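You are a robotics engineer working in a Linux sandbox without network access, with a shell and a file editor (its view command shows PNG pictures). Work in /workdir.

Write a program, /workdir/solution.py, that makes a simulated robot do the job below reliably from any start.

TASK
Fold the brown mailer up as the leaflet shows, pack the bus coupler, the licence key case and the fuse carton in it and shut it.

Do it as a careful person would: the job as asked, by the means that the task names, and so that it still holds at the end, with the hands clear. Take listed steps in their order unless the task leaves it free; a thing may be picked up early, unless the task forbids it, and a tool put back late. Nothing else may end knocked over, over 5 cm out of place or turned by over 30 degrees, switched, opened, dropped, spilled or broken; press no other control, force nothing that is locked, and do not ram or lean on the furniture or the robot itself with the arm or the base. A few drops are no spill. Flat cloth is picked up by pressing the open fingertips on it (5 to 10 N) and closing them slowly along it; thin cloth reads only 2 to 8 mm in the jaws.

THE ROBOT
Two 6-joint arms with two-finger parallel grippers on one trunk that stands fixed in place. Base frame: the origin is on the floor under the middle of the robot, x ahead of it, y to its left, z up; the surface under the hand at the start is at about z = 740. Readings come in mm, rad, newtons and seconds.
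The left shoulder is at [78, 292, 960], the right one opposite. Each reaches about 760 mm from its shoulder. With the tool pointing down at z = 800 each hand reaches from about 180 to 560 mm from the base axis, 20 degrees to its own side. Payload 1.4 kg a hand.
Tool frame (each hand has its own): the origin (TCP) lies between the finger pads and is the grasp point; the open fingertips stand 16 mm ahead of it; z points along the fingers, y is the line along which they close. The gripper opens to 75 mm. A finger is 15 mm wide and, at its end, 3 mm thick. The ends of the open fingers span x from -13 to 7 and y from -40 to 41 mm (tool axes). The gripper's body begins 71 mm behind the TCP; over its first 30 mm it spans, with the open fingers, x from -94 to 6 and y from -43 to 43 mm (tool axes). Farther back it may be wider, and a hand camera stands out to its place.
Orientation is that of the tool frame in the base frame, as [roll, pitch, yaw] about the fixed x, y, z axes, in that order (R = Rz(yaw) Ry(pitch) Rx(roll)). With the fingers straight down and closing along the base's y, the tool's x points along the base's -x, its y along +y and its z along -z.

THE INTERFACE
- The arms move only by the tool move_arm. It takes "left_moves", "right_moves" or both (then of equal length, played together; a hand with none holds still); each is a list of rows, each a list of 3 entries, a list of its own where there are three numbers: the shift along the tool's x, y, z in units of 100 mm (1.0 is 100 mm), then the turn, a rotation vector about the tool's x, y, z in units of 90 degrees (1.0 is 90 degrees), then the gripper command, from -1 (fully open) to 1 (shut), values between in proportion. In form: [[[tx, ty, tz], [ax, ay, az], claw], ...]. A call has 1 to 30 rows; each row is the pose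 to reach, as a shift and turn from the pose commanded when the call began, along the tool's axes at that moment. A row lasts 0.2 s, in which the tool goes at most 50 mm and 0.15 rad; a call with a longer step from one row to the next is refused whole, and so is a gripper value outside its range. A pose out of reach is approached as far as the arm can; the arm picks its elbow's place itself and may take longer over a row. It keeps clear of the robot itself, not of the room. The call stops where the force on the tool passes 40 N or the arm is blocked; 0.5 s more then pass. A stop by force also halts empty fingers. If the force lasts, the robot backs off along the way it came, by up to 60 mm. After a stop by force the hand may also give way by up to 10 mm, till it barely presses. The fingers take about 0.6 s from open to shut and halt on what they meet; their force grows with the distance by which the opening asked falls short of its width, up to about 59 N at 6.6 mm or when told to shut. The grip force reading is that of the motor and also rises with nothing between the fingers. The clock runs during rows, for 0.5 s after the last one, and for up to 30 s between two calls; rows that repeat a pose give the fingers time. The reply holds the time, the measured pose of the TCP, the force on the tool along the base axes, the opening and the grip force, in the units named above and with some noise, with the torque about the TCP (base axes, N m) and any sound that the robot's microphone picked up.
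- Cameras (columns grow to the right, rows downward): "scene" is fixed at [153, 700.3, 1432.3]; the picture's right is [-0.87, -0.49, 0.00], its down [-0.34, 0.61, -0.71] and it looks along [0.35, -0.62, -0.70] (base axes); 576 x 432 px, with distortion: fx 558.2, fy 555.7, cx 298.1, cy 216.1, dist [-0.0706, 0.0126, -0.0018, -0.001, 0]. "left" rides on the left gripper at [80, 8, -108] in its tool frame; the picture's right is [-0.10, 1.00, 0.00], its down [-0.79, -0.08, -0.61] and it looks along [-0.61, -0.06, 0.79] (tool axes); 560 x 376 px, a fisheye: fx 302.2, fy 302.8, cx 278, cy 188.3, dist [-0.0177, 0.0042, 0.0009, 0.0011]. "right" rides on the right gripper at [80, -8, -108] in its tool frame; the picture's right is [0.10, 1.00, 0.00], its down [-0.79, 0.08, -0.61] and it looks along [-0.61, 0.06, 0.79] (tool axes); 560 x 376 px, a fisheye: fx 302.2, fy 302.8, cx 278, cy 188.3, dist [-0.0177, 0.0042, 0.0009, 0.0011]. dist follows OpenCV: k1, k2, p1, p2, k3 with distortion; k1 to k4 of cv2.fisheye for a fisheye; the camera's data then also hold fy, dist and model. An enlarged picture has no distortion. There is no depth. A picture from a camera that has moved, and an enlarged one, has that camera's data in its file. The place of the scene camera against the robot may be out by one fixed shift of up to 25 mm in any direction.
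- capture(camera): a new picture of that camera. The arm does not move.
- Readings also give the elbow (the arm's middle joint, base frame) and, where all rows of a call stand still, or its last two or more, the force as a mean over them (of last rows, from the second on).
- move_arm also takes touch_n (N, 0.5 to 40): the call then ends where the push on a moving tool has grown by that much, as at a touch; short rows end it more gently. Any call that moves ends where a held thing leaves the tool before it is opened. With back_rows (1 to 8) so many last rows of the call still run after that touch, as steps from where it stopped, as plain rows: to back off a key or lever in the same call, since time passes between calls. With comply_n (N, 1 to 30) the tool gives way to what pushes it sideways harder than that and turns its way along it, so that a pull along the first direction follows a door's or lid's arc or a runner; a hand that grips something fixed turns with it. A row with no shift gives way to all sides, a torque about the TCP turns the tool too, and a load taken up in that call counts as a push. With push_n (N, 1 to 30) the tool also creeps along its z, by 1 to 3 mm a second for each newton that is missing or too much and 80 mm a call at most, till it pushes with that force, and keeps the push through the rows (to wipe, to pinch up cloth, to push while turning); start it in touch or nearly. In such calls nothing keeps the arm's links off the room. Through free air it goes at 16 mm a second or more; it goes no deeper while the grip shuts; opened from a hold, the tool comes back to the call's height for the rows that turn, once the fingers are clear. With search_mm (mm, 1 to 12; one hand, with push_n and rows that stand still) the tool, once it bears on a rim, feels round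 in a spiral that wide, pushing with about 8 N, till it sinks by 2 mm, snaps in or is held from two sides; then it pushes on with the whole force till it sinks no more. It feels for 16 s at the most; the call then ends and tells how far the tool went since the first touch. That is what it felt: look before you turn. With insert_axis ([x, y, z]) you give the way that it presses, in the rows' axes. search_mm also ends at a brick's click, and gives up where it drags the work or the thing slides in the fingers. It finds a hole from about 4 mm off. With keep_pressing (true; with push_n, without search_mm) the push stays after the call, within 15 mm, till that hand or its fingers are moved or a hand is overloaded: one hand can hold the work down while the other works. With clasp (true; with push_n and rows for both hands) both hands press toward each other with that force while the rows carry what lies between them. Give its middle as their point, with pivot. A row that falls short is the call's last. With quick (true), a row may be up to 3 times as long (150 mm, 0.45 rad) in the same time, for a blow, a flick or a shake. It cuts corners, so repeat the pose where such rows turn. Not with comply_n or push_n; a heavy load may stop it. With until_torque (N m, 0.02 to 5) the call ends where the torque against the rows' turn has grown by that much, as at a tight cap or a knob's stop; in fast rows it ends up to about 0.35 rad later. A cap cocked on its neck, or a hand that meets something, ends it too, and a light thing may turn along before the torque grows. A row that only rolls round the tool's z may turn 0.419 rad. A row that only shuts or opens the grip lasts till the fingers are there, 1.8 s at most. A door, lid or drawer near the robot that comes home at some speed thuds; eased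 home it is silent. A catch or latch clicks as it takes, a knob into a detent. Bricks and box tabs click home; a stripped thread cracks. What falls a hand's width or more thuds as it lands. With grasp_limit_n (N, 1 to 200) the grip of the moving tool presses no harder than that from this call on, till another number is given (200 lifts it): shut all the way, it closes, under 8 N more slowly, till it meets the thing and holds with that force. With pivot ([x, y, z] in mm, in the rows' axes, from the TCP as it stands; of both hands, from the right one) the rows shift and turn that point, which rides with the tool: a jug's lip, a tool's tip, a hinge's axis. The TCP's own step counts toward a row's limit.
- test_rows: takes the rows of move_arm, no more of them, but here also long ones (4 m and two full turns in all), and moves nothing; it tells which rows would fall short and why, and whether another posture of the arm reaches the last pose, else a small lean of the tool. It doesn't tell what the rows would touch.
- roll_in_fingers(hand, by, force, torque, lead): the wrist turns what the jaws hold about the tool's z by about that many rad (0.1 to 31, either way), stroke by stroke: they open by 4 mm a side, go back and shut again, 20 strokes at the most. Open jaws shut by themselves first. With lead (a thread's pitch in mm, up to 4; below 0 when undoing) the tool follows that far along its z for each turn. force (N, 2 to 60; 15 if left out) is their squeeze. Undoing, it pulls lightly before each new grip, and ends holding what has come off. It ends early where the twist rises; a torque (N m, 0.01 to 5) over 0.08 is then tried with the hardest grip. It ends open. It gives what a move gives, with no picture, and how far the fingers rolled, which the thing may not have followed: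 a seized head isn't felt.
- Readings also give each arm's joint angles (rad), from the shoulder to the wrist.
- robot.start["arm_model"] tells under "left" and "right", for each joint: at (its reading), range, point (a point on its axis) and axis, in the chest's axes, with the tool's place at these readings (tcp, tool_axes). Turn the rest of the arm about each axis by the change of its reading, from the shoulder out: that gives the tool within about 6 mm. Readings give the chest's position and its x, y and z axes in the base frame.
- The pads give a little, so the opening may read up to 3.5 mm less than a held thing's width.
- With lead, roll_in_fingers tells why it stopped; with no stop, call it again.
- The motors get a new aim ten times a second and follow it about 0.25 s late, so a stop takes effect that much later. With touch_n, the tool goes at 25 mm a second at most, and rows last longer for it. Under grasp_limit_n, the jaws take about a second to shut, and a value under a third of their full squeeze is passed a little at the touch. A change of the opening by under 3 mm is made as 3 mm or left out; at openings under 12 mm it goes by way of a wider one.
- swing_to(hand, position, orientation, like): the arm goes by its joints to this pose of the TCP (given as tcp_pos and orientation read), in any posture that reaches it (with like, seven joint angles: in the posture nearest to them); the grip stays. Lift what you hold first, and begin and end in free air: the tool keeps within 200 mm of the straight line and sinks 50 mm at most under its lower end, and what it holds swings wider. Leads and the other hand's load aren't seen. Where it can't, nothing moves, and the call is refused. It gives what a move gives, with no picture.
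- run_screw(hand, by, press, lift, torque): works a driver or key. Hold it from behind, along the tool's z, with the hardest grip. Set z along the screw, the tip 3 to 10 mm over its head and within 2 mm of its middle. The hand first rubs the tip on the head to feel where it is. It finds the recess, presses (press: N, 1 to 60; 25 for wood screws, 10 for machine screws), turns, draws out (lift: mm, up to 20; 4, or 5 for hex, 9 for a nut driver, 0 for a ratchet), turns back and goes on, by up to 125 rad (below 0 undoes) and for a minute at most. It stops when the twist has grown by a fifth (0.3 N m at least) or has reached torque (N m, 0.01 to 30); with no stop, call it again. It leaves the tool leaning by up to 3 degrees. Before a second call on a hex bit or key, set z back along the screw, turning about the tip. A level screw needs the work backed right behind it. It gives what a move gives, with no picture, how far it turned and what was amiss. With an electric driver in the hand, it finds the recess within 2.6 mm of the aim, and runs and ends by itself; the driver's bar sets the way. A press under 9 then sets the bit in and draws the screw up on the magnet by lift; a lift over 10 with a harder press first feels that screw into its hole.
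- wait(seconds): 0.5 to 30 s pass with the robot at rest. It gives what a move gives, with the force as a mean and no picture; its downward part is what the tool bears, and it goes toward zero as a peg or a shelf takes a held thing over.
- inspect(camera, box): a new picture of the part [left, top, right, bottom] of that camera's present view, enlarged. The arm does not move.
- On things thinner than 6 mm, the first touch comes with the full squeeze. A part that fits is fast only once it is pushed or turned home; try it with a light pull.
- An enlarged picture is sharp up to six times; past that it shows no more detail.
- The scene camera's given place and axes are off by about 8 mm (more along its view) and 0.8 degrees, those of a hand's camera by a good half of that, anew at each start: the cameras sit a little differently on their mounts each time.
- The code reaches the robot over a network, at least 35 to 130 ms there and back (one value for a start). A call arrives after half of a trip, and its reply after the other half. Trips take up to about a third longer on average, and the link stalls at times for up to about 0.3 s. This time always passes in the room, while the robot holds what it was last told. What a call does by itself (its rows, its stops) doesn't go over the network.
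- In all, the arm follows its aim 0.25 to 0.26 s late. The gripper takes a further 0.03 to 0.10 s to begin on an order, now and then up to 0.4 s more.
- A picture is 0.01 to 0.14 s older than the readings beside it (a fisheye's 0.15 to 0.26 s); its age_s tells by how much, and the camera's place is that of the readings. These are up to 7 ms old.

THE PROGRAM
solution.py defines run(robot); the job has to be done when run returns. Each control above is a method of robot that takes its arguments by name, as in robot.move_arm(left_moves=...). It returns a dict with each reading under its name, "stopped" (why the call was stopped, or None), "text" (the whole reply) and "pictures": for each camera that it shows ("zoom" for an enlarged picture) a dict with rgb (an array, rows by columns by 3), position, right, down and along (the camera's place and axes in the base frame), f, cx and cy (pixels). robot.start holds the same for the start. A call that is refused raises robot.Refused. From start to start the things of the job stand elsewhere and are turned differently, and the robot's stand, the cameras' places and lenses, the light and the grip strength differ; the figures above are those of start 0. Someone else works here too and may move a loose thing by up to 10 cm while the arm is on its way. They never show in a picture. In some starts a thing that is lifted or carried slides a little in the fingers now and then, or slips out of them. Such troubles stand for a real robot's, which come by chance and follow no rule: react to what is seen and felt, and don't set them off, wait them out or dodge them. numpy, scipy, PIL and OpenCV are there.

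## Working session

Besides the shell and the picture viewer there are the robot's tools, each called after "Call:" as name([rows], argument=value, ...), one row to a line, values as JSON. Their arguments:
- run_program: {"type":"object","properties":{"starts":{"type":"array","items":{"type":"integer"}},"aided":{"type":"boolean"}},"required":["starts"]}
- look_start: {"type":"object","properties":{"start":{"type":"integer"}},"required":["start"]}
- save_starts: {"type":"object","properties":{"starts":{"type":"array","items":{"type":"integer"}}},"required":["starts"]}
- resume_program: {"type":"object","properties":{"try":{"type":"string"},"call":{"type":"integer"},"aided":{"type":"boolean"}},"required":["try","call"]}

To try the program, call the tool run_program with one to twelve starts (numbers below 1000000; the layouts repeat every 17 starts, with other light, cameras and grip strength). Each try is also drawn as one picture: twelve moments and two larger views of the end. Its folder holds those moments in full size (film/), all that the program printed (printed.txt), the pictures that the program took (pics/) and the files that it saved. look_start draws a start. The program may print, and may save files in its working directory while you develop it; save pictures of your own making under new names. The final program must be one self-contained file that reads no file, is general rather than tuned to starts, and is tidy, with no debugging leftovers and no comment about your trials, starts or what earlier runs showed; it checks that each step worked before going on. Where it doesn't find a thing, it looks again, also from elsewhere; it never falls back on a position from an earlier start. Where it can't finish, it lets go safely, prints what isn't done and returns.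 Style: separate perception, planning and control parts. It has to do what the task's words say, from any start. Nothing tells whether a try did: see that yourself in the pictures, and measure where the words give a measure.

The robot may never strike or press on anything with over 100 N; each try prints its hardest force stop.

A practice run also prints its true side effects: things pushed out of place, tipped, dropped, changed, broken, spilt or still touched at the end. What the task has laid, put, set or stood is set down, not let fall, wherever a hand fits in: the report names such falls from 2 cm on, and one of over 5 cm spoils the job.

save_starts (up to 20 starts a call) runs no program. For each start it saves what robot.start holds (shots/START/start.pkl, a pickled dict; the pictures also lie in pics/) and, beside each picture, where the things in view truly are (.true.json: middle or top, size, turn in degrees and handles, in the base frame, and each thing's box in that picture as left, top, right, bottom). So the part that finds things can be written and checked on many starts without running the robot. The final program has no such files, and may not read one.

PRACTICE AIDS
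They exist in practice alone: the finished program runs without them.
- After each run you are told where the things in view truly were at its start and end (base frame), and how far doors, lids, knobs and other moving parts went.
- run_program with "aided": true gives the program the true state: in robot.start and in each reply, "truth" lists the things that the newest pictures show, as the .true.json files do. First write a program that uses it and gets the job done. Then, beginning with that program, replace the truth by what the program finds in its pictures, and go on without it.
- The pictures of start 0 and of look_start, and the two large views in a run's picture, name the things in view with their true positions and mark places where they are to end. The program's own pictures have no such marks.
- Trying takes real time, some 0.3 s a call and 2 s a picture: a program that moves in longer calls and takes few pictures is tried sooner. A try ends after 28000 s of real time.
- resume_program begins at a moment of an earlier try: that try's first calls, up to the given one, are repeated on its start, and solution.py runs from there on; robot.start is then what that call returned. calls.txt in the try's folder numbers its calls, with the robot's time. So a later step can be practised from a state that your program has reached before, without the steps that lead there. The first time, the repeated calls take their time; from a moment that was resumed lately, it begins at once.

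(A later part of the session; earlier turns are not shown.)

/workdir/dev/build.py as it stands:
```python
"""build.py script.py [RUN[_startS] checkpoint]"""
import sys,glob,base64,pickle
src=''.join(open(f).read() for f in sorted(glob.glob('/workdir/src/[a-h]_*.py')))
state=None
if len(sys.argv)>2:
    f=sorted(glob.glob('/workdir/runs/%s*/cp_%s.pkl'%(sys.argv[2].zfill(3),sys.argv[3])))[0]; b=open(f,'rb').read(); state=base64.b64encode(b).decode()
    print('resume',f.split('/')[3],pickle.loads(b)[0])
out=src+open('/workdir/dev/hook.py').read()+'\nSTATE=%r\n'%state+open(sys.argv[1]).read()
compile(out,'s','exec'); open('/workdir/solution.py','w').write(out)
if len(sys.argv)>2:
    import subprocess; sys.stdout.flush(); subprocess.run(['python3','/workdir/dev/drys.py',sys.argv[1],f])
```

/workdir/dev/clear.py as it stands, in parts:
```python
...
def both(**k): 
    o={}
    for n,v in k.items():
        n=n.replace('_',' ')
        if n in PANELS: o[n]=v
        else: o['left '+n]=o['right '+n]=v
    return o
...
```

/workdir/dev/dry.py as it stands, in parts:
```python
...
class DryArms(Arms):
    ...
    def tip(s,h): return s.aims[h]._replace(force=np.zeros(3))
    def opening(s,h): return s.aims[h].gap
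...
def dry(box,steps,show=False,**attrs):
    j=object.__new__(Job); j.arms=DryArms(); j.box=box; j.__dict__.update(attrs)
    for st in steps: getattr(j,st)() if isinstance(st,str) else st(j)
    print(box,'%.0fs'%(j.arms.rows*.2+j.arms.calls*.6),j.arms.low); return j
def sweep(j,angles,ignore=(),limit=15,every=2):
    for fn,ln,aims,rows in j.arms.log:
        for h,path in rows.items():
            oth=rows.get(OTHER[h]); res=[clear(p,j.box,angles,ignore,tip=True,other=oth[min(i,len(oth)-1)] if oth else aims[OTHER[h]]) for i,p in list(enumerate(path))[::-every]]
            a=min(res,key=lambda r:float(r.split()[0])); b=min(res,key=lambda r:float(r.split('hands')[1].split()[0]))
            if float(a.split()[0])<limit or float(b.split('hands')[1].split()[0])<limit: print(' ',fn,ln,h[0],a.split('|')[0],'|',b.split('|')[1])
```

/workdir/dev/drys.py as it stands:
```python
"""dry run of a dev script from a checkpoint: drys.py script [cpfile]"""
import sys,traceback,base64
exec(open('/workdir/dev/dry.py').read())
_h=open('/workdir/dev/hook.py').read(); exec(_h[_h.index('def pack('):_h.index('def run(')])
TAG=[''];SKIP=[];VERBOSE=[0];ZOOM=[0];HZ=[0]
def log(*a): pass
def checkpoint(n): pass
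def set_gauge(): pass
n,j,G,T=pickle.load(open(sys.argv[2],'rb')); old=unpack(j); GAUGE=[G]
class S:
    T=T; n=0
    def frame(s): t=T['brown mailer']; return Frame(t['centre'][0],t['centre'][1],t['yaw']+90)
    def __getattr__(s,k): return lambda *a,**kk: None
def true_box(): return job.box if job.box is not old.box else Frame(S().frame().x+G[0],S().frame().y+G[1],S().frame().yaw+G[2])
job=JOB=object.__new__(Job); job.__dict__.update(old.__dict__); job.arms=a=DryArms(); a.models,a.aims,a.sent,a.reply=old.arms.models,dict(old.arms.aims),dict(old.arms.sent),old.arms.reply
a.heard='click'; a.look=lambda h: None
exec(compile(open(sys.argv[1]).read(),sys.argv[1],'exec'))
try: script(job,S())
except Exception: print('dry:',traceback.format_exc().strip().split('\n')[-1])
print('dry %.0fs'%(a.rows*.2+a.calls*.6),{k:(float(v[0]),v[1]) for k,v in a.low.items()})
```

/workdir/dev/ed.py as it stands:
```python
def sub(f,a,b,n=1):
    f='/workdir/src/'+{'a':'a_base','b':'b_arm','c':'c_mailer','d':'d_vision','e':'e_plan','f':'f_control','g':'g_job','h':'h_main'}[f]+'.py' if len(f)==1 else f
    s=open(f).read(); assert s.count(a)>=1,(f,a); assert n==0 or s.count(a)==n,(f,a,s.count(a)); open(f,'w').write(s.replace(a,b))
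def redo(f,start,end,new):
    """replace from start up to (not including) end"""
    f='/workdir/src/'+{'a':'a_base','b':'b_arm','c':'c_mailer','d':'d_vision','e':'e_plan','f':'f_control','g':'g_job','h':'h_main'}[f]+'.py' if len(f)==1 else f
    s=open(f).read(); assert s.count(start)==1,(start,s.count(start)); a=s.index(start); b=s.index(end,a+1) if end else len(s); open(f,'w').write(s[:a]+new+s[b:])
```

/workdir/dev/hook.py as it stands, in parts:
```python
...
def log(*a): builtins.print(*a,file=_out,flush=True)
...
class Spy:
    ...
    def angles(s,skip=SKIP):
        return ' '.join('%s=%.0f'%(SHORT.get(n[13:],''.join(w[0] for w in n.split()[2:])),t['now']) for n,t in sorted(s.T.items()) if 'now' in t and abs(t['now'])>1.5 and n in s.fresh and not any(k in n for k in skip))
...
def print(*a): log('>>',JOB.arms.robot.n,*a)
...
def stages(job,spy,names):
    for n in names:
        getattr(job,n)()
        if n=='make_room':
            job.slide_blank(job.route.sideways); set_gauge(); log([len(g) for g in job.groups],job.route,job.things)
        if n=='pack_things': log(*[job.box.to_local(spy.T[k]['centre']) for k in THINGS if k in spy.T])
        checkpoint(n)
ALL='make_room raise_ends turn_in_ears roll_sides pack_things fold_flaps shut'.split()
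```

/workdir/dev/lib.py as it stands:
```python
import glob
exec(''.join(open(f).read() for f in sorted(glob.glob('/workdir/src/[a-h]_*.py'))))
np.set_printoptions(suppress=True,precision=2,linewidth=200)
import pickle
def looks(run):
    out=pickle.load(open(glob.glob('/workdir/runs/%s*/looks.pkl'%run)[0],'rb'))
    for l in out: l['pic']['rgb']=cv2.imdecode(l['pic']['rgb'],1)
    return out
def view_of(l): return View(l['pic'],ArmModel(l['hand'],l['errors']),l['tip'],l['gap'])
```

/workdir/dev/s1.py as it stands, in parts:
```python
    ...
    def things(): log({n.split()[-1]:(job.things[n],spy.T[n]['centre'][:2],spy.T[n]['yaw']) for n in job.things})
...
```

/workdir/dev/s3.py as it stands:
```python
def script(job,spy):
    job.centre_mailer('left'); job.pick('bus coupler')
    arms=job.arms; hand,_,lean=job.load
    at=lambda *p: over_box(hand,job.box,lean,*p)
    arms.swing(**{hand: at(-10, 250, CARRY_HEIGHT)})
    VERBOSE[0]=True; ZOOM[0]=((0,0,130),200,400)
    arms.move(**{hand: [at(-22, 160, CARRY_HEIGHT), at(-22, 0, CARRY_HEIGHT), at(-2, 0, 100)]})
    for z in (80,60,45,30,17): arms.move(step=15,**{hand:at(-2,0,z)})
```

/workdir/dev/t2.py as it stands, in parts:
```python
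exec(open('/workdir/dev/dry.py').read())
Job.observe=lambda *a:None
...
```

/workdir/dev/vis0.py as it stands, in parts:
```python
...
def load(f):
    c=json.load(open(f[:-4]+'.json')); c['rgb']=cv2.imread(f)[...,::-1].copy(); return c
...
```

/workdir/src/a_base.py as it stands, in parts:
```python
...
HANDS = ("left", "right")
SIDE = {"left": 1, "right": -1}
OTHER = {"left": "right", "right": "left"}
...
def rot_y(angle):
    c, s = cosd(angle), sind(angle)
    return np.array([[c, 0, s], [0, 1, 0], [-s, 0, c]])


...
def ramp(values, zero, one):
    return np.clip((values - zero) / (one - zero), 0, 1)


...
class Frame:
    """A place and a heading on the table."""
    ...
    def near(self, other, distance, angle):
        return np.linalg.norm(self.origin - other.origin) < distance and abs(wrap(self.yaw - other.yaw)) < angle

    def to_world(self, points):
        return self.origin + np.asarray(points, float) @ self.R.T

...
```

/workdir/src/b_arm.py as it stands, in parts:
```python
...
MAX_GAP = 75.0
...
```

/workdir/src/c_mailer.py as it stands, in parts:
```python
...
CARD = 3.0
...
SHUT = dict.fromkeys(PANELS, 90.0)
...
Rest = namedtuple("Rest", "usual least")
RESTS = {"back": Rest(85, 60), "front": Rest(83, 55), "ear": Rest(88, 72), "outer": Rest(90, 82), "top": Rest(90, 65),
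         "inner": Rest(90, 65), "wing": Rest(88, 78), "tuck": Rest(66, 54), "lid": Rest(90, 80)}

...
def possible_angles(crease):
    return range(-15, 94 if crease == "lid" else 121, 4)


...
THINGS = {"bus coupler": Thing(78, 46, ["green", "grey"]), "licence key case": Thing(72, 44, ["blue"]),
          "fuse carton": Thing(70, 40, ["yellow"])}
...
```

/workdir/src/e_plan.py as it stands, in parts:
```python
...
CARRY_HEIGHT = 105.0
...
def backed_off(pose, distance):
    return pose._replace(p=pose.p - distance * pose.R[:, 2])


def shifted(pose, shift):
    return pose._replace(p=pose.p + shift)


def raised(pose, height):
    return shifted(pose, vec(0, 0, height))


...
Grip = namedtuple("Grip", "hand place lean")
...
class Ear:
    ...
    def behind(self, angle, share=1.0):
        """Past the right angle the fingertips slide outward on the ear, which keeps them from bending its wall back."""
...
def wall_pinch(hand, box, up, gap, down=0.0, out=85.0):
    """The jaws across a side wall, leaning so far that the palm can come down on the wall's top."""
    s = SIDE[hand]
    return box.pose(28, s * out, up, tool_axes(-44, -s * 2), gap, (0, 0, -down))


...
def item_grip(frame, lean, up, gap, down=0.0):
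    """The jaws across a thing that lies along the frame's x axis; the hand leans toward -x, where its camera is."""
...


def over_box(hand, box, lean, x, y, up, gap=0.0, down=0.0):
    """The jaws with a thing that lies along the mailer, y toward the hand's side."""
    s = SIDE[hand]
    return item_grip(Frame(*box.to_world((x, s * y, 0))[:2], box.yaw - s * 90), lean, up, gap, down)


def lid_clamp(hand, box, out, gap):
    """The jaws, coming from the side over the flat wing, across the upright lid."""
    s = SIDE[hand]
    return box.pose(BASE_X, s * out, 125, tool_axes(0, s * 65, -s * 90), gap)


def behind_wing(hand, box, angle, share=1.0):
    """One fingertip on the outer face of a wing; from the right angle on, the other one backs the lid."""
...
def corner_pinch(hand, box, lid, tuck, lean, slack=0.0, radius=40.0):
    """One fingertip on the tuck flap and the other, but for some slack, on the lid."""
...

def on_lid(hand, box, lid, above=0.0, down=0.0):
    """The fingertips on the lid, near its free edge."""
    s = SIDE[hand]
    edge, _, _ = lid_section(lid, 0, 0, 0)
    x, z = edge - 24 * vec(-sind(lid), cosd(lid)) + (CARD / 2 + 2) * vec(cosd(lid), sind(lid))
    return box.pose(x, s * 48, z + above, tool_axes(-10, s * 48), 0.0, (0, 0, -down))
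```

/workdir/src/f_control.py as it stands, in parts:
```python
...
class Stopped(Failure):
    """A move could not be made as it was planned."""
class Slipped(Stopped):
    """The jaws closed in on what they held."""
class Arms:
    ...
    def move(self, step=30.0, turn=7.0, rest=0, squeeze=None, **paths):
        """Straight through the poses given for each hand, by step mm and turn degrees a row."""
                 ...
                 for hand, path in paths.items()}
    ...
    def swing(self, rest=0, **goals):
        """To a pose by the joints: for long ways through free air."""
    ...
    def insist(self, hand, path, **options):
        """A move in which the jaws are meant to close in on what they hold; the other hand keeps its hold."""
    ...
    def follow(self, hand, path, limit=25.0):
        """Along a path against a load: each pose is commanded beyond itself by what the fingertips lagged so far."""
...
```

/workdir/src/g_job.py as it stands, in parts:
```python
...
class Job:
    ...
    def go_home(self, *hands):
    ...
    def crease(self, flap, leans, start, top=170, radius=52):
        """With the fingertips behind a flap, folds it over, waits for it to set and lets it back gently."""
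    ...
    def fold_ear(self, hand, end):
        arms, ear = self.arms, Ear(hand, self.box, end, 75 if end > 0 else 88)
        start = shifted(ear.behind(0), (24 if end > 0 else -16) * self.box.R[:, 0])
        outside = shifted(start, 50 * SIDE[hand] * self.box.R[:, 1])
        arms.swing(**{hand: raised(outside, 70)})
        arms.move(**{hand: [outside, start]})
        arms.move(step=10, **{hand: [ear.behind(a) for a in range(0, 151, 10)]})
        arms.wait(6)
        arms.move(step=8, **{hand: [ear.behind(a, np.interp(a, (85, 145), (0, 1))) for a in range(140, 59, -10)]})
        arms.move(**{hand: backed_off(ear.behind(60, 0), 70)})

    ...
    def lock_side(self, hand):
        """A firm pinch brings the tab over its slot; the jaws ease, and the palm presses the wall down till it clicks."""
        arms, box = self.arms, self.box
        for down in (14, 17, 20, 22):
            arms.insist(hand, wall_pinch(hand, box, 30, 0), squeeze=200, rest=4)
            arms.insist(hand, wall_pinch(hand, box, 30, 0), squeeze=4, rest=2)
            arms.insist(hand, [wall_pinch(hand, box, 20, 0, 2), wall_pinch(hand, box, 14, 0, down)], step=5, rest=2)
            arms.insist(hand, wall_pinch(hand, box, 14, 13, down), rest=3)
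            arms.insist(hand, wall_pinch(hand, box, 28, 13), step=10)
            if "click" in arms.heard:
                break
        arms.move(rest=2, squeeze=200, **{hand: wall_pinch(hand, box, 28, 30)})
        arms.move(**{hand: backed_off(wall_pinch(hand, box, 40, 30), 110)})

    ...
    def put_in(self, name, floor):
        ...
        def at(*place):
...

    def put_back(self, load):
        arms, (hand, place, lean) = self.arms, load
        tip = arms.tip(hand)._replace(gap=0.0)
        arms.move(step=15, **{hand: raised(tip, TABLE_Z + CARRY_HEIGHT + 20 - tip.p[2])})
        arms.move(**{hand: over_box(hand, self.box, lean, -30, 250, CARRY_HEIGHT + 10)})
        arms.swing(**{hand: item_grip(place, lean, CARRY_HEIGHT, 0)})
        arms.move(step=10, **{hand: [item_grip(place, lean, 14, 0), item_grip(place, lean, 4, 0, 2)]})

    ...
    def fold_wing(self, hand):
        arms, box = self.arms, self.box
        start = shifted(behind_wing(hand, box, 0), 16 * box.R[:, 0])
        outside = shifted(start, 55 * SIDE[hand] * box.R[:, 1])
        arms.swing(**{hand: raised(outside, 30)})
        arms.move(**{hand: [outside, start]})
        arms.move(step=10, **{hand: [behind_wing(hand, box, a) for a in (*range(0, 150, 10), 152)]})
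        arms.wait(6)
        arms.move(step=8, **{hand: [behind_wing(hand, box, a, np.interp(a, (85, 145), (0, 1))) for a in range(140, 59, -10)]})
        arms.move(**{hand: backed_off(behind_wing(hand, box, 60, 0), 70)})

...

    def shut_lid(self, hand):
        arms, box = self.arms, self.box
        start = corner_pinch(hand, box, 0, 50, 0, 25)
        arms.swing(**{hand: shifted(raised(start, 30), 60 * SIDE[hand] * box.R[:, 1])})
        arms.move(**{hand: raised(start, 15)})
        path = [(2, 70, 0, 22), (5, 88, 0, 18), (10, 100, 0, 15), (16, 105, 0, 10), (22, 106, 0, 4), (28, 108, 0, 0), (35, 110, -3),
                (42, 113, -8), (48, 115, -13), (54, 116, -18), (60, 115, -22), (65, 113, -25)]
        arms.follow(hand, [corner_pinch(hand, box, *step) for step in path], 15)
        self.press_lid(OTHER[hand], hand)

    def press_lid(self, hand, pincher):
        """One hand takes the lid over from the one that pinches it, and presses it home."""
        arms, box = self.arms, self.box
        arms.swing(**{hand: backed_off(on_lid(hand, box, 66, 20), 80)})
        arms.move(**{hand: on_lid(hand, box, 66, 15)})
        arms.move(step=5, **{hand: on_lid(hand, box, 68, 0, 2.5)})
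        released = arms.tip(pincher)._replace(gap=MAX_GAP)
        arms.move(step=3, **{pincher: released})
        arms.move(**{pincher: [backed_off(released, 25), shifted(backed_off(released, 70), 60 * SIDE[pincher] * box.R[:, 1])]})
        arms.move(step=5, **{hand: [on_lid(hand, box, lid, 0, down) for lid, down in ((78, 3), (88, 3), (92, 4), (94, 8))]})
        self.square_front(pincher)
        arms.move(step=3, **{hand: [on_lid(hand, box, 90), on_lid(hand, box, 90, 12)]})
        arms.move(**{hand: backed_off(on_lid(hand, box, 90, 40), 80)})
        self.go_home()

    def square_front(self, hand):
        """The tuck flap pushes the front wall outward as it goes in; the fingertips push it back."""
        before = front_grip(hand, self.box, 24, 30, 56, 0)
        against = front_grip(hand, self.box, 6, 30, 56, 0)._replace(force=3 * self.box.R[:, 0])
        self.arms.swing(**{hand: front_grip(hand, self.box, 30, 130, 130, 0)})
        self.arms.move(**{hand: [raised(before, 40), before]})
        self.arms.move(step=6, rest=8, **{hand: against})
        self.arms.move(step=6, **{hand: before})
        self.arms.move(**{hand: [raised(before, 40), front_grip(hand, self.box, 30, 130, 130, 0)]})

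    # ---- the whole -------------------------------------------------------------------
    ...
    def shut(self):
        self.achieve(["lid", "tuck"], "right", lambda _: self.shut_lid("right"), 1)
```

```bash
cd /workdir; cat > dev/t13.py <<'E'
"""jumps of things far from the hands; tilt of the mailer when a side is raised; grip strength"""
import pickle,numpy as np,glob,sys
for d in [d for r in sys.argv[1].split(',') for d in sorted(glob.glob('/workdir/runs/%s_*'%r))]:
    L=pickle.load(open(d+'/log.pkl','rb')); last={}; s=''; tl=[]; near={}
    for n,r in L:
        T={t['name']:t for t in r.get('truth',[])}
        for k in ('bus coupler','licence key case','fuse carton','brown mailer'):
            if k in last:
                dist=min(np.linalg.norm(np.array(r[h+'_tcp_pos'])-last[k][1]) for h in('left','right')); near[k]=min(near.get(k,999),dist)
            if k in T:
                c=np.array(T[k]['centre'])
                if k in last and np.linalg.norm(c-last[k][1])>12 and near[k]>(200 if k=='brown mailer' else 60): s+=' %s@%d-%d moved %s near %.0f;'%(k,last[k][0],n,np.round(c-last[k][1]),near[k])
                last[k]=n,c; near[k]=min(np.linalg.norm(np.array(r[h+'_tcp_pos'])-c) for h in('left','right'))
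        m=T.get('brown mailer')
        for h,o,sg in(('left','right',1),('right','left',-1)):
            if m and 1<r[o+'_gripper_width']<4 and r[o+'_grip_force']>20 and 195<sg*(r[h+'_tcp_pos'][1]-m['centre'][1])<230 and 765<r[h+'_tcp_pos'][2]<790 and abs(r[h+'_tcp_pos'][0]-m['centre'][0]+28)<15: tl.append('%s%d'%(h[0],m['tilt']))
    print(d[-11:],'grip %.0f'%np.median([r['left_grip_force'] for n,r in L if r['left_gripper_width']<4 and r['left_grip_force']>20]),*tl,s)
E
python3 dev/t13.py 080,081
```

```text
080_start17 grip 45 
080_start25 grip 38 l11 l0 r11 r0 
080_start26 grip 44 
080_start27 grip 41 l11 l0  bus coupler@429-430 moved [-12.   4.   0.] near 138; licence key case@429-430 moved [-13.   4.   0.] near 122; fuse carton@429-430 moved [-13.   4.   0.] near 108; bus coupler@430-431 moved [-13.  -2.   0.] near 125; licence key case@430-431 moved [-12.  -1.   0.] near 110; fuse carton@430-431 moved [-12.  -2.   0.] near 97; bus coupler@432-433 moved [-15.  -1.   0.] near 105; licence key case@432-433 moved [-15.  -2.   0.] near 90; fuse carton@432-433 moved [-16.  -2.   0.] near 78; bus coupler@443-444 moved [13. -5.  0.] near 71;
080_start28 grip 42 l11 l0 r11 r0 
080_start29 grip 44 l11 l0 r0 
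080_start30 grip 40 l11 l0 r11 r0 
080_start31 grip 43 l11 l0 l11 l0 l11 l0 
081_start17 grip 45 l11 l0 r11 r0 
081_start18 grip 38 l11 l0 r11 r0 
081_start19 grip 44 l11 l0 r11 r0 
081_start20 grip 44 l11 l0 r11 r0 
081_start21 grip 44 l11 l0 r0 
081_start22 grip 41 l11 l0 r11 r0 
081_start23 grip 40 l11 l0 r11 r0 
081_start26 grip 44 l12 l0 r0 
081_start27 grip 42 l11 l0 r0 
081_start31 grip 43 l11 l0 r0 r12 r0  bus coupler@492-493 moved [13.  4.  0.] near 84; licence key case@492-493 moved [12.  3. -1.] near 67; bus coupler@534-535 moved [  6. -18.   0.] near 104; licence key case@534-535 moved [  7. -16.   0.] near 89; fuse carton@534-535 moved [  7. -15.   0.] near 76; bus coupler@541-542 moved [15.  5.  0.] near 91; licence key case@541-542 moved [14.  4.  0.] near 71; fuse carton@541-542 moved [13.  4.  0.] near 61;
081_start32 grip 42 l11 l0 r11 r0 
081_start33 grip 41 l11 l0 r11 r0 
```

```bash
cd /workdir/dev; cat > /tmp/e.py <<'E'
exec(open('/workdir/dev/ed.py').read())
redo('e','def over_box(','def lid_clamp(','''def over_box(hand, box, lean, x, y, up, gap=0.0, down=0.0):
    """The jaws with a thing that lies along the mailer, y toward the hand's side.

    The hand leans away from the lid, or the wrist would come down on the tuck flap's edge.
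    """
    s = SIDE[hand]
    pose = item_grip(Frame(*box.to_world((x, s * y, 0))[:2], box.yaw - s * 90), lean, up, gap, down)
    return pose._replace(R=box.R @ rot_y(-10) @ box.R.T @ pose.R)


''')
redo('g','        arms.swing(**{hand: at(-10, 250, CARRY_HEIGHT)})','    def put_back(','''        arms.swing(**{hand: at(-10, 250, CARRY_HEIGHT)})
        arms.move(**{hand: [at(-10, 0, CARRY_HEIGHT), at(6, 0, 90)]})
        arms.move(step=15, **{hand: at(6, 0, floor + 17)})
        arms.move(step=5, **{hand: at(6, 0, floor + 7, 0, 3)})
        if arms.tip(hand).p[2] > arms.aims[hand].p[2] + 12:
            raise Stopped(f"the {name} came down on something")
        self.load = None
        arms.move(rest=4, squeeze=200, **{hand: at(6, 0, floor + 8, gap)})
        arms.move(step=20, **{hand: [at(2, 0, floor + 40, gap), at(-10, 0, CARRY_HEIGHT, gap)]})
        arms.move(**{hand: at(-15, 250, 130, gap)})

''')
sub('g','over_box(hand, self.box, lean, -30, 250, CARRY_HEIGHT + 10)','over_box(hand, self.box, lean, -15, 250, CARRY_HEIGHT + 10)')
sub('g','(*range(0, 150, 10), 152)','(*range(0, 151, 10), 158)')
sub('g','''[behind_wing(hand, box, a, np.interp(a, (85, 145), (0, 1))) for a in range(140, 59, -10)]})''','''[behind_wing(hand, box, a, ramp(a, 90, 150)) for a in range(150, 59, -10)]})''')
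sub('g','''[ear.behind(a, np.interp(a, (85, 145), (0, 1))) for a in range(140, 59, -10)]''','''[ear.behind(a, ramp(a, 85, 145)) for a in range(140, 59, -10)]''')
sub('g','''            arms.insist(hand, wall_pinch(hand, box, 30, 0), squeeze=200, rest=4)
''','''            arms.insist(hand, wall_pinch(hand, box, 30, 0), squeeze=200, rest=4)
            if arms.opening(hand) < 1.7 * CARD:
                raise Stopped("the side wall is not in the jaws")
''')
sub('c','94 if crease == "lid" else 121','94 if crease.endswith(("lid", "outer")) else 121')
sub('c','"wing": Rest(88, 78)','"wing": Rest(91, 80)')
redo('g','    def shut_lid(','    def square_front(','''    def shut_lid(self, hand):
        """One hand pinches the tuck flap in and draws the lid down; the other takes it over and presses it home."""
        if self.angles["lid"] < 62:
            self.draw_lid(hand)
            self.touch_lid(OTHER[hand], 66)
            self.leave_corner(hand)
        else:
            self.touch_lid(OTHER[hand], self.angles["lid"])
        self.press_lid(OTHER[hand])

    def draw_lid(self, hand):
        path = closing_path(hand, self.box, max(self.angles["lid"], 0))
        self.arms.swing(**{hand: shifted(raised(path[0], 30), 60 * SIDE[hand] * self.box.R[:, 1])})
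        self.arms.move(**{hand: raised(path[0], 15)})
        self.arms.follow(hand, path[1:], 15)

    def touch_lid(self, hand, lid):
        self.arms.swing(**{hand: backed_off(on_lid(hand, self.box, lid, 20), 80)})
        self.arms.move(**{hand: on_lid(hand, self.box, lid, 15)})
        self.arms.move(step=5, **{hand: on_lid(hand, self.box, lid + 2, 0, 2.5)})

    def leave_corner(self, hand):
        released, aside = self.arms.tip(hand)._replace(gap=MAX_GAP), 60 * SIDE[hand] * self.box.R[:, 1]
        self.arms.move(step=3, **{hand: released})
        self.arms.move(**{hand: [backed_off(released, 25), shifted(backed_off(released, 70), aside)]})

    def press_lid(self, hand):
        arms, box = self.arms, self.box
        arms.move(step=5, **{hand: [on_lid(hand, box, a, 0, down) for a, down in ((78, 3), (88, 3), (92, 4), (94, 8))]})
        self.square_front(OTHER[hand])
        arms.move(step=3, **{hand: [on_lid(hand, box, 90), on_lid(hand, box, 90, 12)]})
        arms.move(**{hand: backed_off(on_lid(hand, box, 90, 40), 80)})
        self.go_home()

''')
sub('e','''def on_lid(''','''def closing_path(hand, box, start):
    """The jaws come down round the lid's corner, pinch the tuck flap in and draw the lid on from its start angle."""
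    pinching = [(0, 50, 0, 25), (2, 70, 0, 22), (5, 88, 0, 18), (10, 100, 0, 15)]
    drawing = [(16, 105, 0, 10), (22, 106, 0, 4), (28, 108, 0), (35, 110, -3), (42, 113, -8), (48, 115, -13),
               (54, 116, -18), (60, 115, -22), (65, 113, -25)]
    steps = [(min(start + lid, 62), *rest) for lid, *rest in pinching] + [s for s in drawing if s[0] > min(start + 12, 62)]
    return [corner_pinch(hand, box, *step) for step in steps]


def on_lid(''')
sub('g','lambda _: self.shut_lid("right"), 1)','lambda _: self.shut_lid("right"))')
E
python3 /tmp/e.py; cat > ../tmp/q.py <<'E'
exec(open('/workdir/dev/dry.py').read())
A={**SHUT,'lid':-2,'back':84,'front':88,'tuck':0,**both(wing=0)}
for x in (375,400,425):
  for h in HANDS:
    for lean in (14,32):
      b=Frame(x,0,0)
      j=dry(b,[lambda j:j.put_in('bus coupler',3)],load=Grip(h,b,lean),angles=A)
      if x==400:
        for l in j.arms.log:
            for p in l[3].values(): p[:]=[q._replace(gap=max(q.gap,46)) for q in p]
        sweep(j,A,limit=4)
for lid in (0,20,40,55,75):
    b=Frame(400,0,0); AA={**SHUT,'lid':lid,'tuck':72}
    j=dry(b,[lambda j:j.shut_lid('right')],angles=AA); j.arms.log=j.arms.log[:2]; sweep(j,AA,limit=8)
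E
python3 ../tmp/q.py
```

```text
(375.0, 0.0, 0.0 deg) 15s {}
(375.0, 0.0, 0.0 deg) 15s {}
(375.0, 0.0, 0.0 deg) 15s {}
(375.0, 0.0, 0.0 deg) 15s {}
(400.0, 0.0, 0.0 deg) 15s {}
  put_in 1720 l   -1 finger60-front table 10  |  hands 262 body-body
  put_in 1724 l    1 finger72-front table 19  |  hands 264 body-body
(400.0, 0.0, 0.0 deg) 15s {}
  put_in 1720 l   -1 finger60-front table 6  |  hands 313 body-body
  put_in 1724 l    1 finger72-front table 18  |  hands 313 body-body
(400.0, 0.0, 0.0 deg) 15s {}
  put_in 1720 r   -1 finger60-front table 10  |  hands 262 body-body
  put_in 1724 r    1 finger72-front table 19  |  hands 264 body-body
(400.0, 0.0, 0.0 deg) 15s {}
  put_in 1720 r   -1 finger60-front table 6  |  hands 313 body-body
  put_in 1724 r    1 finger72-front table 18  |  hands 313 body-body
(425.0, 0.0, 0.0 deg) 15s {}
(425.0, 0.0, 0.0 deg) 15s {}
(425.0, 0.0, 0.0 deg) 15s {}
(425.0, 0.0, 0.0 deg) 15s {}
(400.0, 0.0, 0.0 deg) 49s {}
(400.0, 0.0, 0.0 deg) 46s {}
(400.0, 0.0, 0.0 deg) 44s {}
(400.0, 0.0, 0.0 deg) 42s {}
(400.0, 0.0, 0.0 deg) 30s {}
```

```bash
cd /workdir; python3 - <<'E'
import pickle,numpy as np,glob
for d in sorted(glob.glob('/workdir/runs/081_*')):
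    F={}
    for l in pickle.load(open(d+'/looks.pkl','rb'))[:24]:
        for k in ('brown mailer','bus coupler','licence key case','fuse carton'):
            if k in l['T']: F.setdefault(k,[]).append(l['T'][k]['centre'][:2])
    print(d[-2:],*[np.ptp(np.array(v),axis=0).round().astype(int) for v in F.values()])
E
ls runs/081_start31; cat runs/081_start31/printed.txt | head -5; sed -n 1,5p runs/081_start31/calls.txt | cut -c1-200
```

```text
17 [0 0] [0 0] [0 0] [0 0]
18 [0 0] [0 0] [0 0] [0 0]
19 [0 0] [0 0] [0 0] [0 0]
20 [0 0] [0 0] [0 0] [0 0]
21 [0 0] [0 0] [0 0] [0 0]
22 [0 0] [0 0] [0 0] [0 0]
23 [0 0] [0 0] [0 0] [0 0]
26 [0 0] [0 0] [0 0] [0 0]
27 [0 0] [0 0] [0 0] [0 0]
31 [0 0] [0 0] [0 0] [0 0]
32 [0 0] [0 0] [0 0] [0 0]
33 [0 0] [0 0] [0 0] [0 0]
calls.txt
cp_fold_flaps.pkl
cp_make_room.pkl
cp_pack_things.pkl
cp_raise_ends.pkl
cp_roll_sides.pkl
cp_turn_in_ears.pkl
film
film.png
log.pkl
looks.pkl
out.txt
pics
printed.txt
solution.py
1 2.4 s move_arm
2 5.9 s move_arm
3 6.0 s capture
4 6.1 s capture
5 10.3 s move_arm
```

```bash
cd /workdir/dev; python3 - <<'E'
exec(open('/workdir/dev/ed.py').read())
sub('g','at(6, 0, 90)','at(9, 0, 90)'); sub('g','at(6, 0, floor','at(9, 0, floor',3); sub('g','at(2, 0, floor + 40, gap)','at(9, 0, 50, gap)')
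E
cat > s4.py <<'E'
LAY={0:(322,86),1:(427,135),2:(455,53),3:(353,80),4:(416,20),5:(418,130),6:(346,41),9:(403,153),10:(407,117),14:(437,-77),15:(450,-11),16:(294,-49)}
def once(obj,name,fault,nth=1):
    """the nth call of a method runs fault(original,*args) instead"""
    orig=getattr(obj,name); c=[0]
    def f(*a,**k):
        c[0]+=1
        if c[0]==nth: log('FAULT',name,JOB.arms.robot.n); return fault(orig,*a,**k)
        return orig(*a,**k)
    setattr(obj,name,f)
def drop_at(job,place):
    def f(orig,name,floor):
        hand,_,lean=job.load; a=job.arms
        if place:
            a.swing(**{hand:over_box(hand,job.box,lean,-10,250,105)}); a.move(**{hand:over_box(hand,job.box,lean,*place)})
        a.move(rest=3,**{hand:a.aims[hand]._replace(gap=THINGS[name].width+5)})
        try: a.move(rest=3,**{hand:a.aims[hand]._replace(gap=0.)})
        finally: raise Slipped('left the tool (fault)')
    return f
def script(job,spy):
    c=spy.T['brown mailer']['centre']; L=min(LAY,key=lambda k:np.hypot(LAY[k][0]-c[0],LAY[k][1]-c[1])); log('layout',L)
    G=globals()
    def shift_thing(orig,name,*a):
        p=job.things[name]; job.things[name]=Frame(p.x-50,p.y+np.sign(p.y)*70,p.yaw+25); return orig(name,*a)
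    def shift_box(orig,*a):
        p=job.box; job.box=Frame(p.x+30,p.y-70,p.yaw+10); return orig(*a)
    def abort_draw(orig,hand):
        cp=G['closing_path']; G['closing_path']=lambda *a:cp(*a)[:9]
        orig(hand); G['closing_path']=cp; raise Stopped('fault')
    def underfold(orig,hand):
        bw=G['behind_wing']; G['behind_wing']=lambda h,b,a,s=1.:bw(h,b,min(a,143),s); orig(hand); G['behind_wing']=bw
    def weak(orig,hand):
        wp=G['wall_pinch']; G['wall_pinch']=lambda h,b,up,gap,down=0.,out=85.:wp(h,b,max(up,28),gap,0,out); orig(hand); G['wall_pinch']=wp
    def notilt(orig,hand):
        t=G['tilted']; G['tilted']=lambda p,*a:p; orig(hand); G['tilted']=t
    if L==0: once(job,'put_in',drop_at(job,None)); once(job,'draw_lid',abort_draw)
    if L==1: once(job,'put_in',drop_at(job,(-10,135,105)),2)
    if L==2: once(job,'straighten_back',lambda o,h:None)
    if L==3: once(job,'fold_wing',underfold,2)
    if L==4: once(job,'lock_side',weak)
    if L==5: once(job,'raise_side',notilt); once(job,'put_in',drop_at(job,(-10,95,105)),3)
    if L==6: once(job,'tow',shift_thing); once(job,'pick',shift_thing,2)
    if L==9: once(job,'drag',shift_box)
    if L==10: once(job,'put_in',drop_at(job,(-10,20,105)),1)
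    if L==15: once(job,'raise_back',shift_box); once(job,'lock_side',weak,2)
    if L==16: once(job,'put_in',drop_at(job,(-10,250,105)),3); once(job,'press_lid',lambda o,h:(_ for _ in ()).throw(Stopped('fault')))
    stages(job,spy,ALL)
E
python3 build.py s4.py
```

```text
(no output)
```

Call:
run_program(starts=[34,35,36,37,38,39,40,43,44,31,49,50], aided=true)

```text
start 34: the program ran to its end; ended at 180 s after 91 calls; force stops 0; side effects: none; picture: runs/083_start34/film.png
truly, at the start (base frame, mm): brown mailer middle [322.0, 86.0, 741.0], turned -57.0 degrees; bus coupler middle [506.0, -125.0, 748.0], turned 82.0 degrees; brown mailer inside top [325.0, 89.0, 743.0], turned -57.0 degrees; licence key case middle [243.0, -199.0, 748.0], turned 92.0 degrees; fuse carton middle [509.0, 365.0, 748.0], turned 171.0 degrees; brown mailer left back ear middle [336.0, 223.0, 741.0], turned to 0.0 degrees (shut 90.0, open 0.0); brown mailer right front ear middle [308.0, -50.0, 741.0], turned to -0.0 degrees (shut 90.0, open 0.0); brown mailer left outer wall middle [255.0, 191.0, 741.0], turned to -0.0 degrees (shut 90.0, open 0.0); brown mailer left wall top middle [234.0, 223.0, 741.0], turned to -0.0 degrees (shut 90.0, open 0.0); brown mailer left lid wing middle [411.0, 266.0, 741.0], turned to 0.0 degrees (shut 90.0, open 0.0); brown mailer right wall top middle [410.0, -51.0, 741.0], turned to -0.0 degrees (shut 90.0, open 0.0); brown mailer right outer wall middle [389.0, -18.0, 741.0], turned to -0.0 degrees (shut 90.0, open 0.0); brown mailer left inner wall middle [214.0, 255.0, 741.0], turned to -0.0 degrees (shut 90.0, open 0.0); brown mailer right inner wall middle [430.0, -82.0, 741.0], turned to -0.0 degrees (shut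 90.0, open 0.0); brown mailer back wall middle [395.0, 134.0, 741.0], turned to -0.0 degrees (shut 90.0, open 0.0); brown mailer lid middle [467.0, 180.0, 741.0], turned to -0.0 degrees (shut 90.0, open 0.0)
truly, at the end (base frame, mm): brown mailer middle [349.0, 17.0, 741.0], turned -5.0 degrees; bus coupler middle [576.0, -252.0, 748.0], turned 81.0 degrees; brown mailer inside top [349.0, 21.0, 743.0], turned -5.0 degrees; licence key case middle [243.0, -199.0, 748.0], turned 92.0 degrees; fuse carton middle [509.0, 365.0, 748.0], turned 171.0 degrees; folded blue t-shirt middle [396.0, -412.0, 771.0], turned -89.0 degrees; earplugs middle [202.0, -460.0, 762.0], turned -90.0 degrees; brown mailer tuck flap middle [370.0, 270.0, 742.0], turned to 0.0 degrees (shut 90.0, open 0.0); brown mailer left lid wing middle [260.0, 197.0, 742.0], turned to 0.1 degrees (shut 90.0, open 0.0); folded blue t-shirt middle [398.0, -408.0, 750.0], turned -91.0 degrees; brown mailer lid middle [363.0, 189.0, 742.0], turned to 0.0 degrees (shut 90.0, open 0.0); brown mailer left back ear middle [249.0, 111.0, 742.0], turned to 0.1 degrees (shut 90.0, open 0.0); brown mailer back wall middle [356.0, 104.0, 741.0], turned to -0.0 degrees (shut 90.0, open 0.0); brown mailer right lid wing middle [466.0, 180.0, 742.0], turned to 0.3 degrees (shut 90.0, open 0.0); brown mailer front wall middle [341.0, -69.0, 741.0], turned to -0.0 degrees (shut 90.0, open 0.0); brown mailer left front ear middle [234.0, -59.0, 742.0], turned to 0.1 degrees (shut 90.0, open 0.0)
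truly, parts that move: brown mailer left back ear turns from 90 (shut) to 0 (open) degrees: 0 at the start, 0 to 0.1 on the way, 0.1 at the end; brown mailer right front ear turns from 90 (shut) to 0 (open) degrees: -0 at the start, -0 to 0.1 on the way, 0.1 at the end; brown mailer left outer wall turns from 90 (shut) to 0 (open) degrees: -0 at the start, -0 to -0 on the way, 0 at the end; brown mailer left wall top turns from 90 (shut) to 0 (open) degrees: -0 at the start, -0 to 0.1 on the way, 0.1 at the end; brown mailer left lid wing turns from 90 (shut) to 0 (open) degrees: 0 at the start, 0 to 0.1 on the way, 0.1 at the end; brown mailer right wall top turns from 90 (shut) to 0 (open) degrees: -0 at the start, -0 to -0 on the way, 0 at the end; brown mailer right outer wall turns from 90 (shut) to 0 (open) degrees: -0 at the start, -0 to -0 on the way, 0 at the end; brown mailer left inner wall turns from 90 (shut) to 0 (open) degrees: -0 at the start, -0 to -0 on the way, -0 at the end

start 35: the program ran to its end; ended at 275 s after 135 calls; force stops 0; side effects: none; picture: runs/083_start35/film.png
truly, at the start (base frame, mm): brown mailer middle [427.0, 135.0, 741.0], turned 88.0 degrees; bus coupler middle [369.0, -219.0, 748.0], turned 3.0 degrees; brown mailer inside top [423.0, 135.0, 743.0], turned 88.0 degrees; licence key case middle [609.0, -133.0, 748.0], turned -153.0 degrees; fuse carton middle [476.0, 418.0, 748.0], turned 94.0 degrees; brown mailer left lid wing middle [252.0, 38.0, 741.0], turned to 0.0 degrees (shut 90.0, open 0.0); brown mailer left back ear middle [338.0, 30.0, 741.0], turned to 0.0 degrees (shut 90.0, open 0.0); brown mailer left wall top middle [422.0, -28.0, 741.0], turned to -0.0 degrees (shut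 90.0, open 0.0); brown mailer left inner wall middle [420.0, -65.0, 741.0], turned to -0.0 degrees (shut 90.0, open 0.0); brown mailer lid middle [254.0, 141.0, 741.0], turned to -0.0 degrees (shut 90.0, open 0.0); brown mailer left outer wall middle [423.0, 11.0, 741.0], turned to -0.0 degrees (shut 90.0, open 0.0); brown mailer back wall middle [339.0, 138.0, 741.0], turned to -0.0 degrees (shut 90.0, open 0.0); brown mailer right lid wing middle [258.0, 244.0, 741.0], turned to 0.0 degrees (shut 90.0, open 0.0); brown mailer right back ear middle [345.0, 246.0, 741.0], turned to 0.0 degrees (shut 90.0, open 0.0); brown mailer tuck flap middle [173.0, 143.0, 741.0], turned to -0.0 degrees (shut 90.0, open 0.0); brown mailer right outer wall middle [430.0, 259.0, 741.0], turned to -0.0 degrees (shut 90.0, open 0.0)
truly, at the end (base frame, mm): brown mailer middle [447.0, 15.0, 742.0], turned 4.0 degrees; bus coupler middle [275.0, -216.0, 748.0], turned 3.0 degrees; brown mailer inside top [447.0, 19.0, 743.0], turned 4.0 degrees; licence key case middle [636.0, -234.0, 748.0], turned -154.0 degrees; fuse carton middle [644.0, 390.0, 748.0], turned 92.0 degrees; earplugs middle [252.0, -460.0, 762.0], turned -90.0 degrees; folded blue t-shirt middle [446.0, -412.0, 771.0], turned -89.0 degrees; brown mailer left lid wing middle [333.0, 180.0, 742.0], turned to 0.3 degrees (shut 90.0, open 0.0); brown mailer tuck flap middle [431.0, 269.0, 742.0], turned to 0.0 degrees (shut 90.0, open 0.0); folded blue t-shirt middle [448.0, -408.0, 750.0], turned -91.0 degrees; brown mailer lid middle [436.0, 187.0, 742.0], turned to 0.0 degrees (shut 90.0, open 0.0); brown mailer left back ear middle [334.0, 94.0, 742.0], turned to 0.1 degrees (shut 90.0, open 0.0); brown mailer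 left front ear middle [345.0, -77.0, 742.0], turned to 0.1 degrees (shut 90.0, open 0.0); brown mailer back wall middle [442.0, 102.0, 742.0], turned to -0.0 degrees (shut 90.0, open 0.0); brown mailer right lid wing middle [539.0, 193.0, 742.0], turned to 0.1 degrees (shut 90.0, open 0.0); brown mailer front wall middle [453.0, -71.0, 742.0], turned to -0.0 degrees (shut 90.0, open 0.0)
truly, parts that move: brown mailer left lid wing turns from 90 (shut) to 0 (open) degrees: 0 at the start, 0 to 0.3 on the way, 0.3 at the end; brown mailer left back ear turns from 90 (shut) to 0 (open) degrees: 0 at the start, 0 to 0.1 on the way, 0.1 at the end; brown mailer left wall top turns from 90 (shut) to 0 (open) degrees: -0 at the start, -0 to 0.2 on the way, 0.1 at the end; brown mailer left inner wall turns from 90 (shut) to 0 (open) degrees: -0 at the start, -0 to -0 on the way, -0 at the end; brown mailer lid turns from 90 (shut) to 0 (open) degrees: -0 at the start, -0 to 0.1 on the way, 0 at the end; brown mailer left outer wall turns from 90 (shut) to 0 (open) degrees: -0 at the start, -0 to 0.1 on the way, 0 at the end; brown mailer back wall turns from 90 (shut) to 0 (open) degrees: -0 at the start, -0 to -0 on the way, -0 at the end; brown mailer right lid wing turns from 90 (shut) to 0 (open) degrees: 0 at the start, 0 to 0.1 on the way, 0.1 at the end

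start 36: the program ran to its end; ended at 256 s after 125 calls; force stops 0; side effects: none; picture: runs/083_start36/film.png
truly, at the start (base frame, mm): brown mailer middle [455.0, 53.0, 741.0], turned -71.0 degrees; bus coupler middle [283.0, -161.0, 748.0], turned 84.0 degrees; brown mailer inside top [459.0, 54.0, 743.0], turned -71.0 degrees; licence key case middle [553.0, -258.0, 748.0], turned 91.0 degrees; fuse carton middle [521.0, 296.0, 748.0], turned -171.0 degrees; brown mailer left wall top middle [401.0, 206.0, 741.0], turned to -0.0 degrees (shut 90.0, open 0.0); brown mailer left inner wall middle [389.0, 242.0, 741.0], turned to -0.0 degrees (shut 90.0, open 0.0); brown mailer left outer wall middle [414.0, 170.0, 741.0], turned to -0.0 degrees (shut 90.0, open 0.0); brown mailer left front ear middle [339.0, 126.0, 741.0], turned to -0.0 degrees (shut 90.0, open 0.0); brown mailer right front ear middle [410.0, -77.0, 741.0], turned to -0.0 degrees (shut 90.0, open 0.0); brown mailer left back ear middle [500.0, 182.0, 741.0], turned to 0.0 degrees (shut 90.0, open 0.0); brown mailer front wall middle [373.0, 24.0, 741.0], turned to 0.0 degrees (shut 90.0, open 0.0); brown mailer right outer wall middle [496.0, -65.0, 741.0], turned to -0.0 degrees (shut 90.0, open 0.0); brown mailer right wall top middle [509.0, -101.0, 741.0], turned to -0.0 degrees (shut 90.0, open 0.0); brown mailer back wall middle [537.0, 81.0, 741.0], turned to -0.0 degrees (shut 90.0, open 0.0); brown mailer left lid wing middle [583.0, 206.0, 741.0], turned to 0.0 degrees (shut 90.0, open 0.0)
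truly, at the end (base frame, mm): brown mailer middle [385.0, 10.0, 742.0], turned -1.0 degrees; bus coupler middle [294.0, -277.0, 748.0], turned 84.0 degrees; brown mailer inside top [385.0, 14.0, 743.0], turned -1.0 degrees; licence key case middle [553.0, -258.0, 748.0], turned 91.0 degrees; fuse carton middle [583.0, 355.0, 748.0], turned -171.0 degrees; brown mailer tuck flap middle [388.0, 264.0, 742.0], turned to 0.0 degrees (shut 90.0, open 0.0); brown mailer left lid wing middle [284.0, 183.0, 742.0], turned to 0.1 degrees (shut 90.0, open 0.0); earplugs middle [302.0, -510.0, 762.0], turned -90.0 degrees; brown mailer lid middle [387.0, 182.0, 742.0], turned to 0.0 degrees (shut 90.0, open 0.0); brown mailer left back ear middle [278.0, 97.0, 742.0], turned to 0.1 degrees (shut 90.0, open 0.0); folded blue t-shirt middle [495.0, -462.0, 771.0], turned -89.0 degrees; brown mailer left front ear middle [276.0, -74.0, 742.0], turned to 0.1 degrees (shut 90.0, open 0.0); folded blue t-shirt middle [498.0, -458.0, 750.0], turned -91.0 degrees; brown mailer back wall middle [386.0, 97.0, 742.0], turned to -0.0 degrees (shut 90.0, open 0.0); brown mailer right lid wing middle [490.0, 180.0, 742.0], turned to 0.4 degrees (shut 90.0, open 0.0); brown mailer front wall middle [384.0, -77.0, 742.0], turned to -0.0 degrees (shut 90.0, open 0.0)
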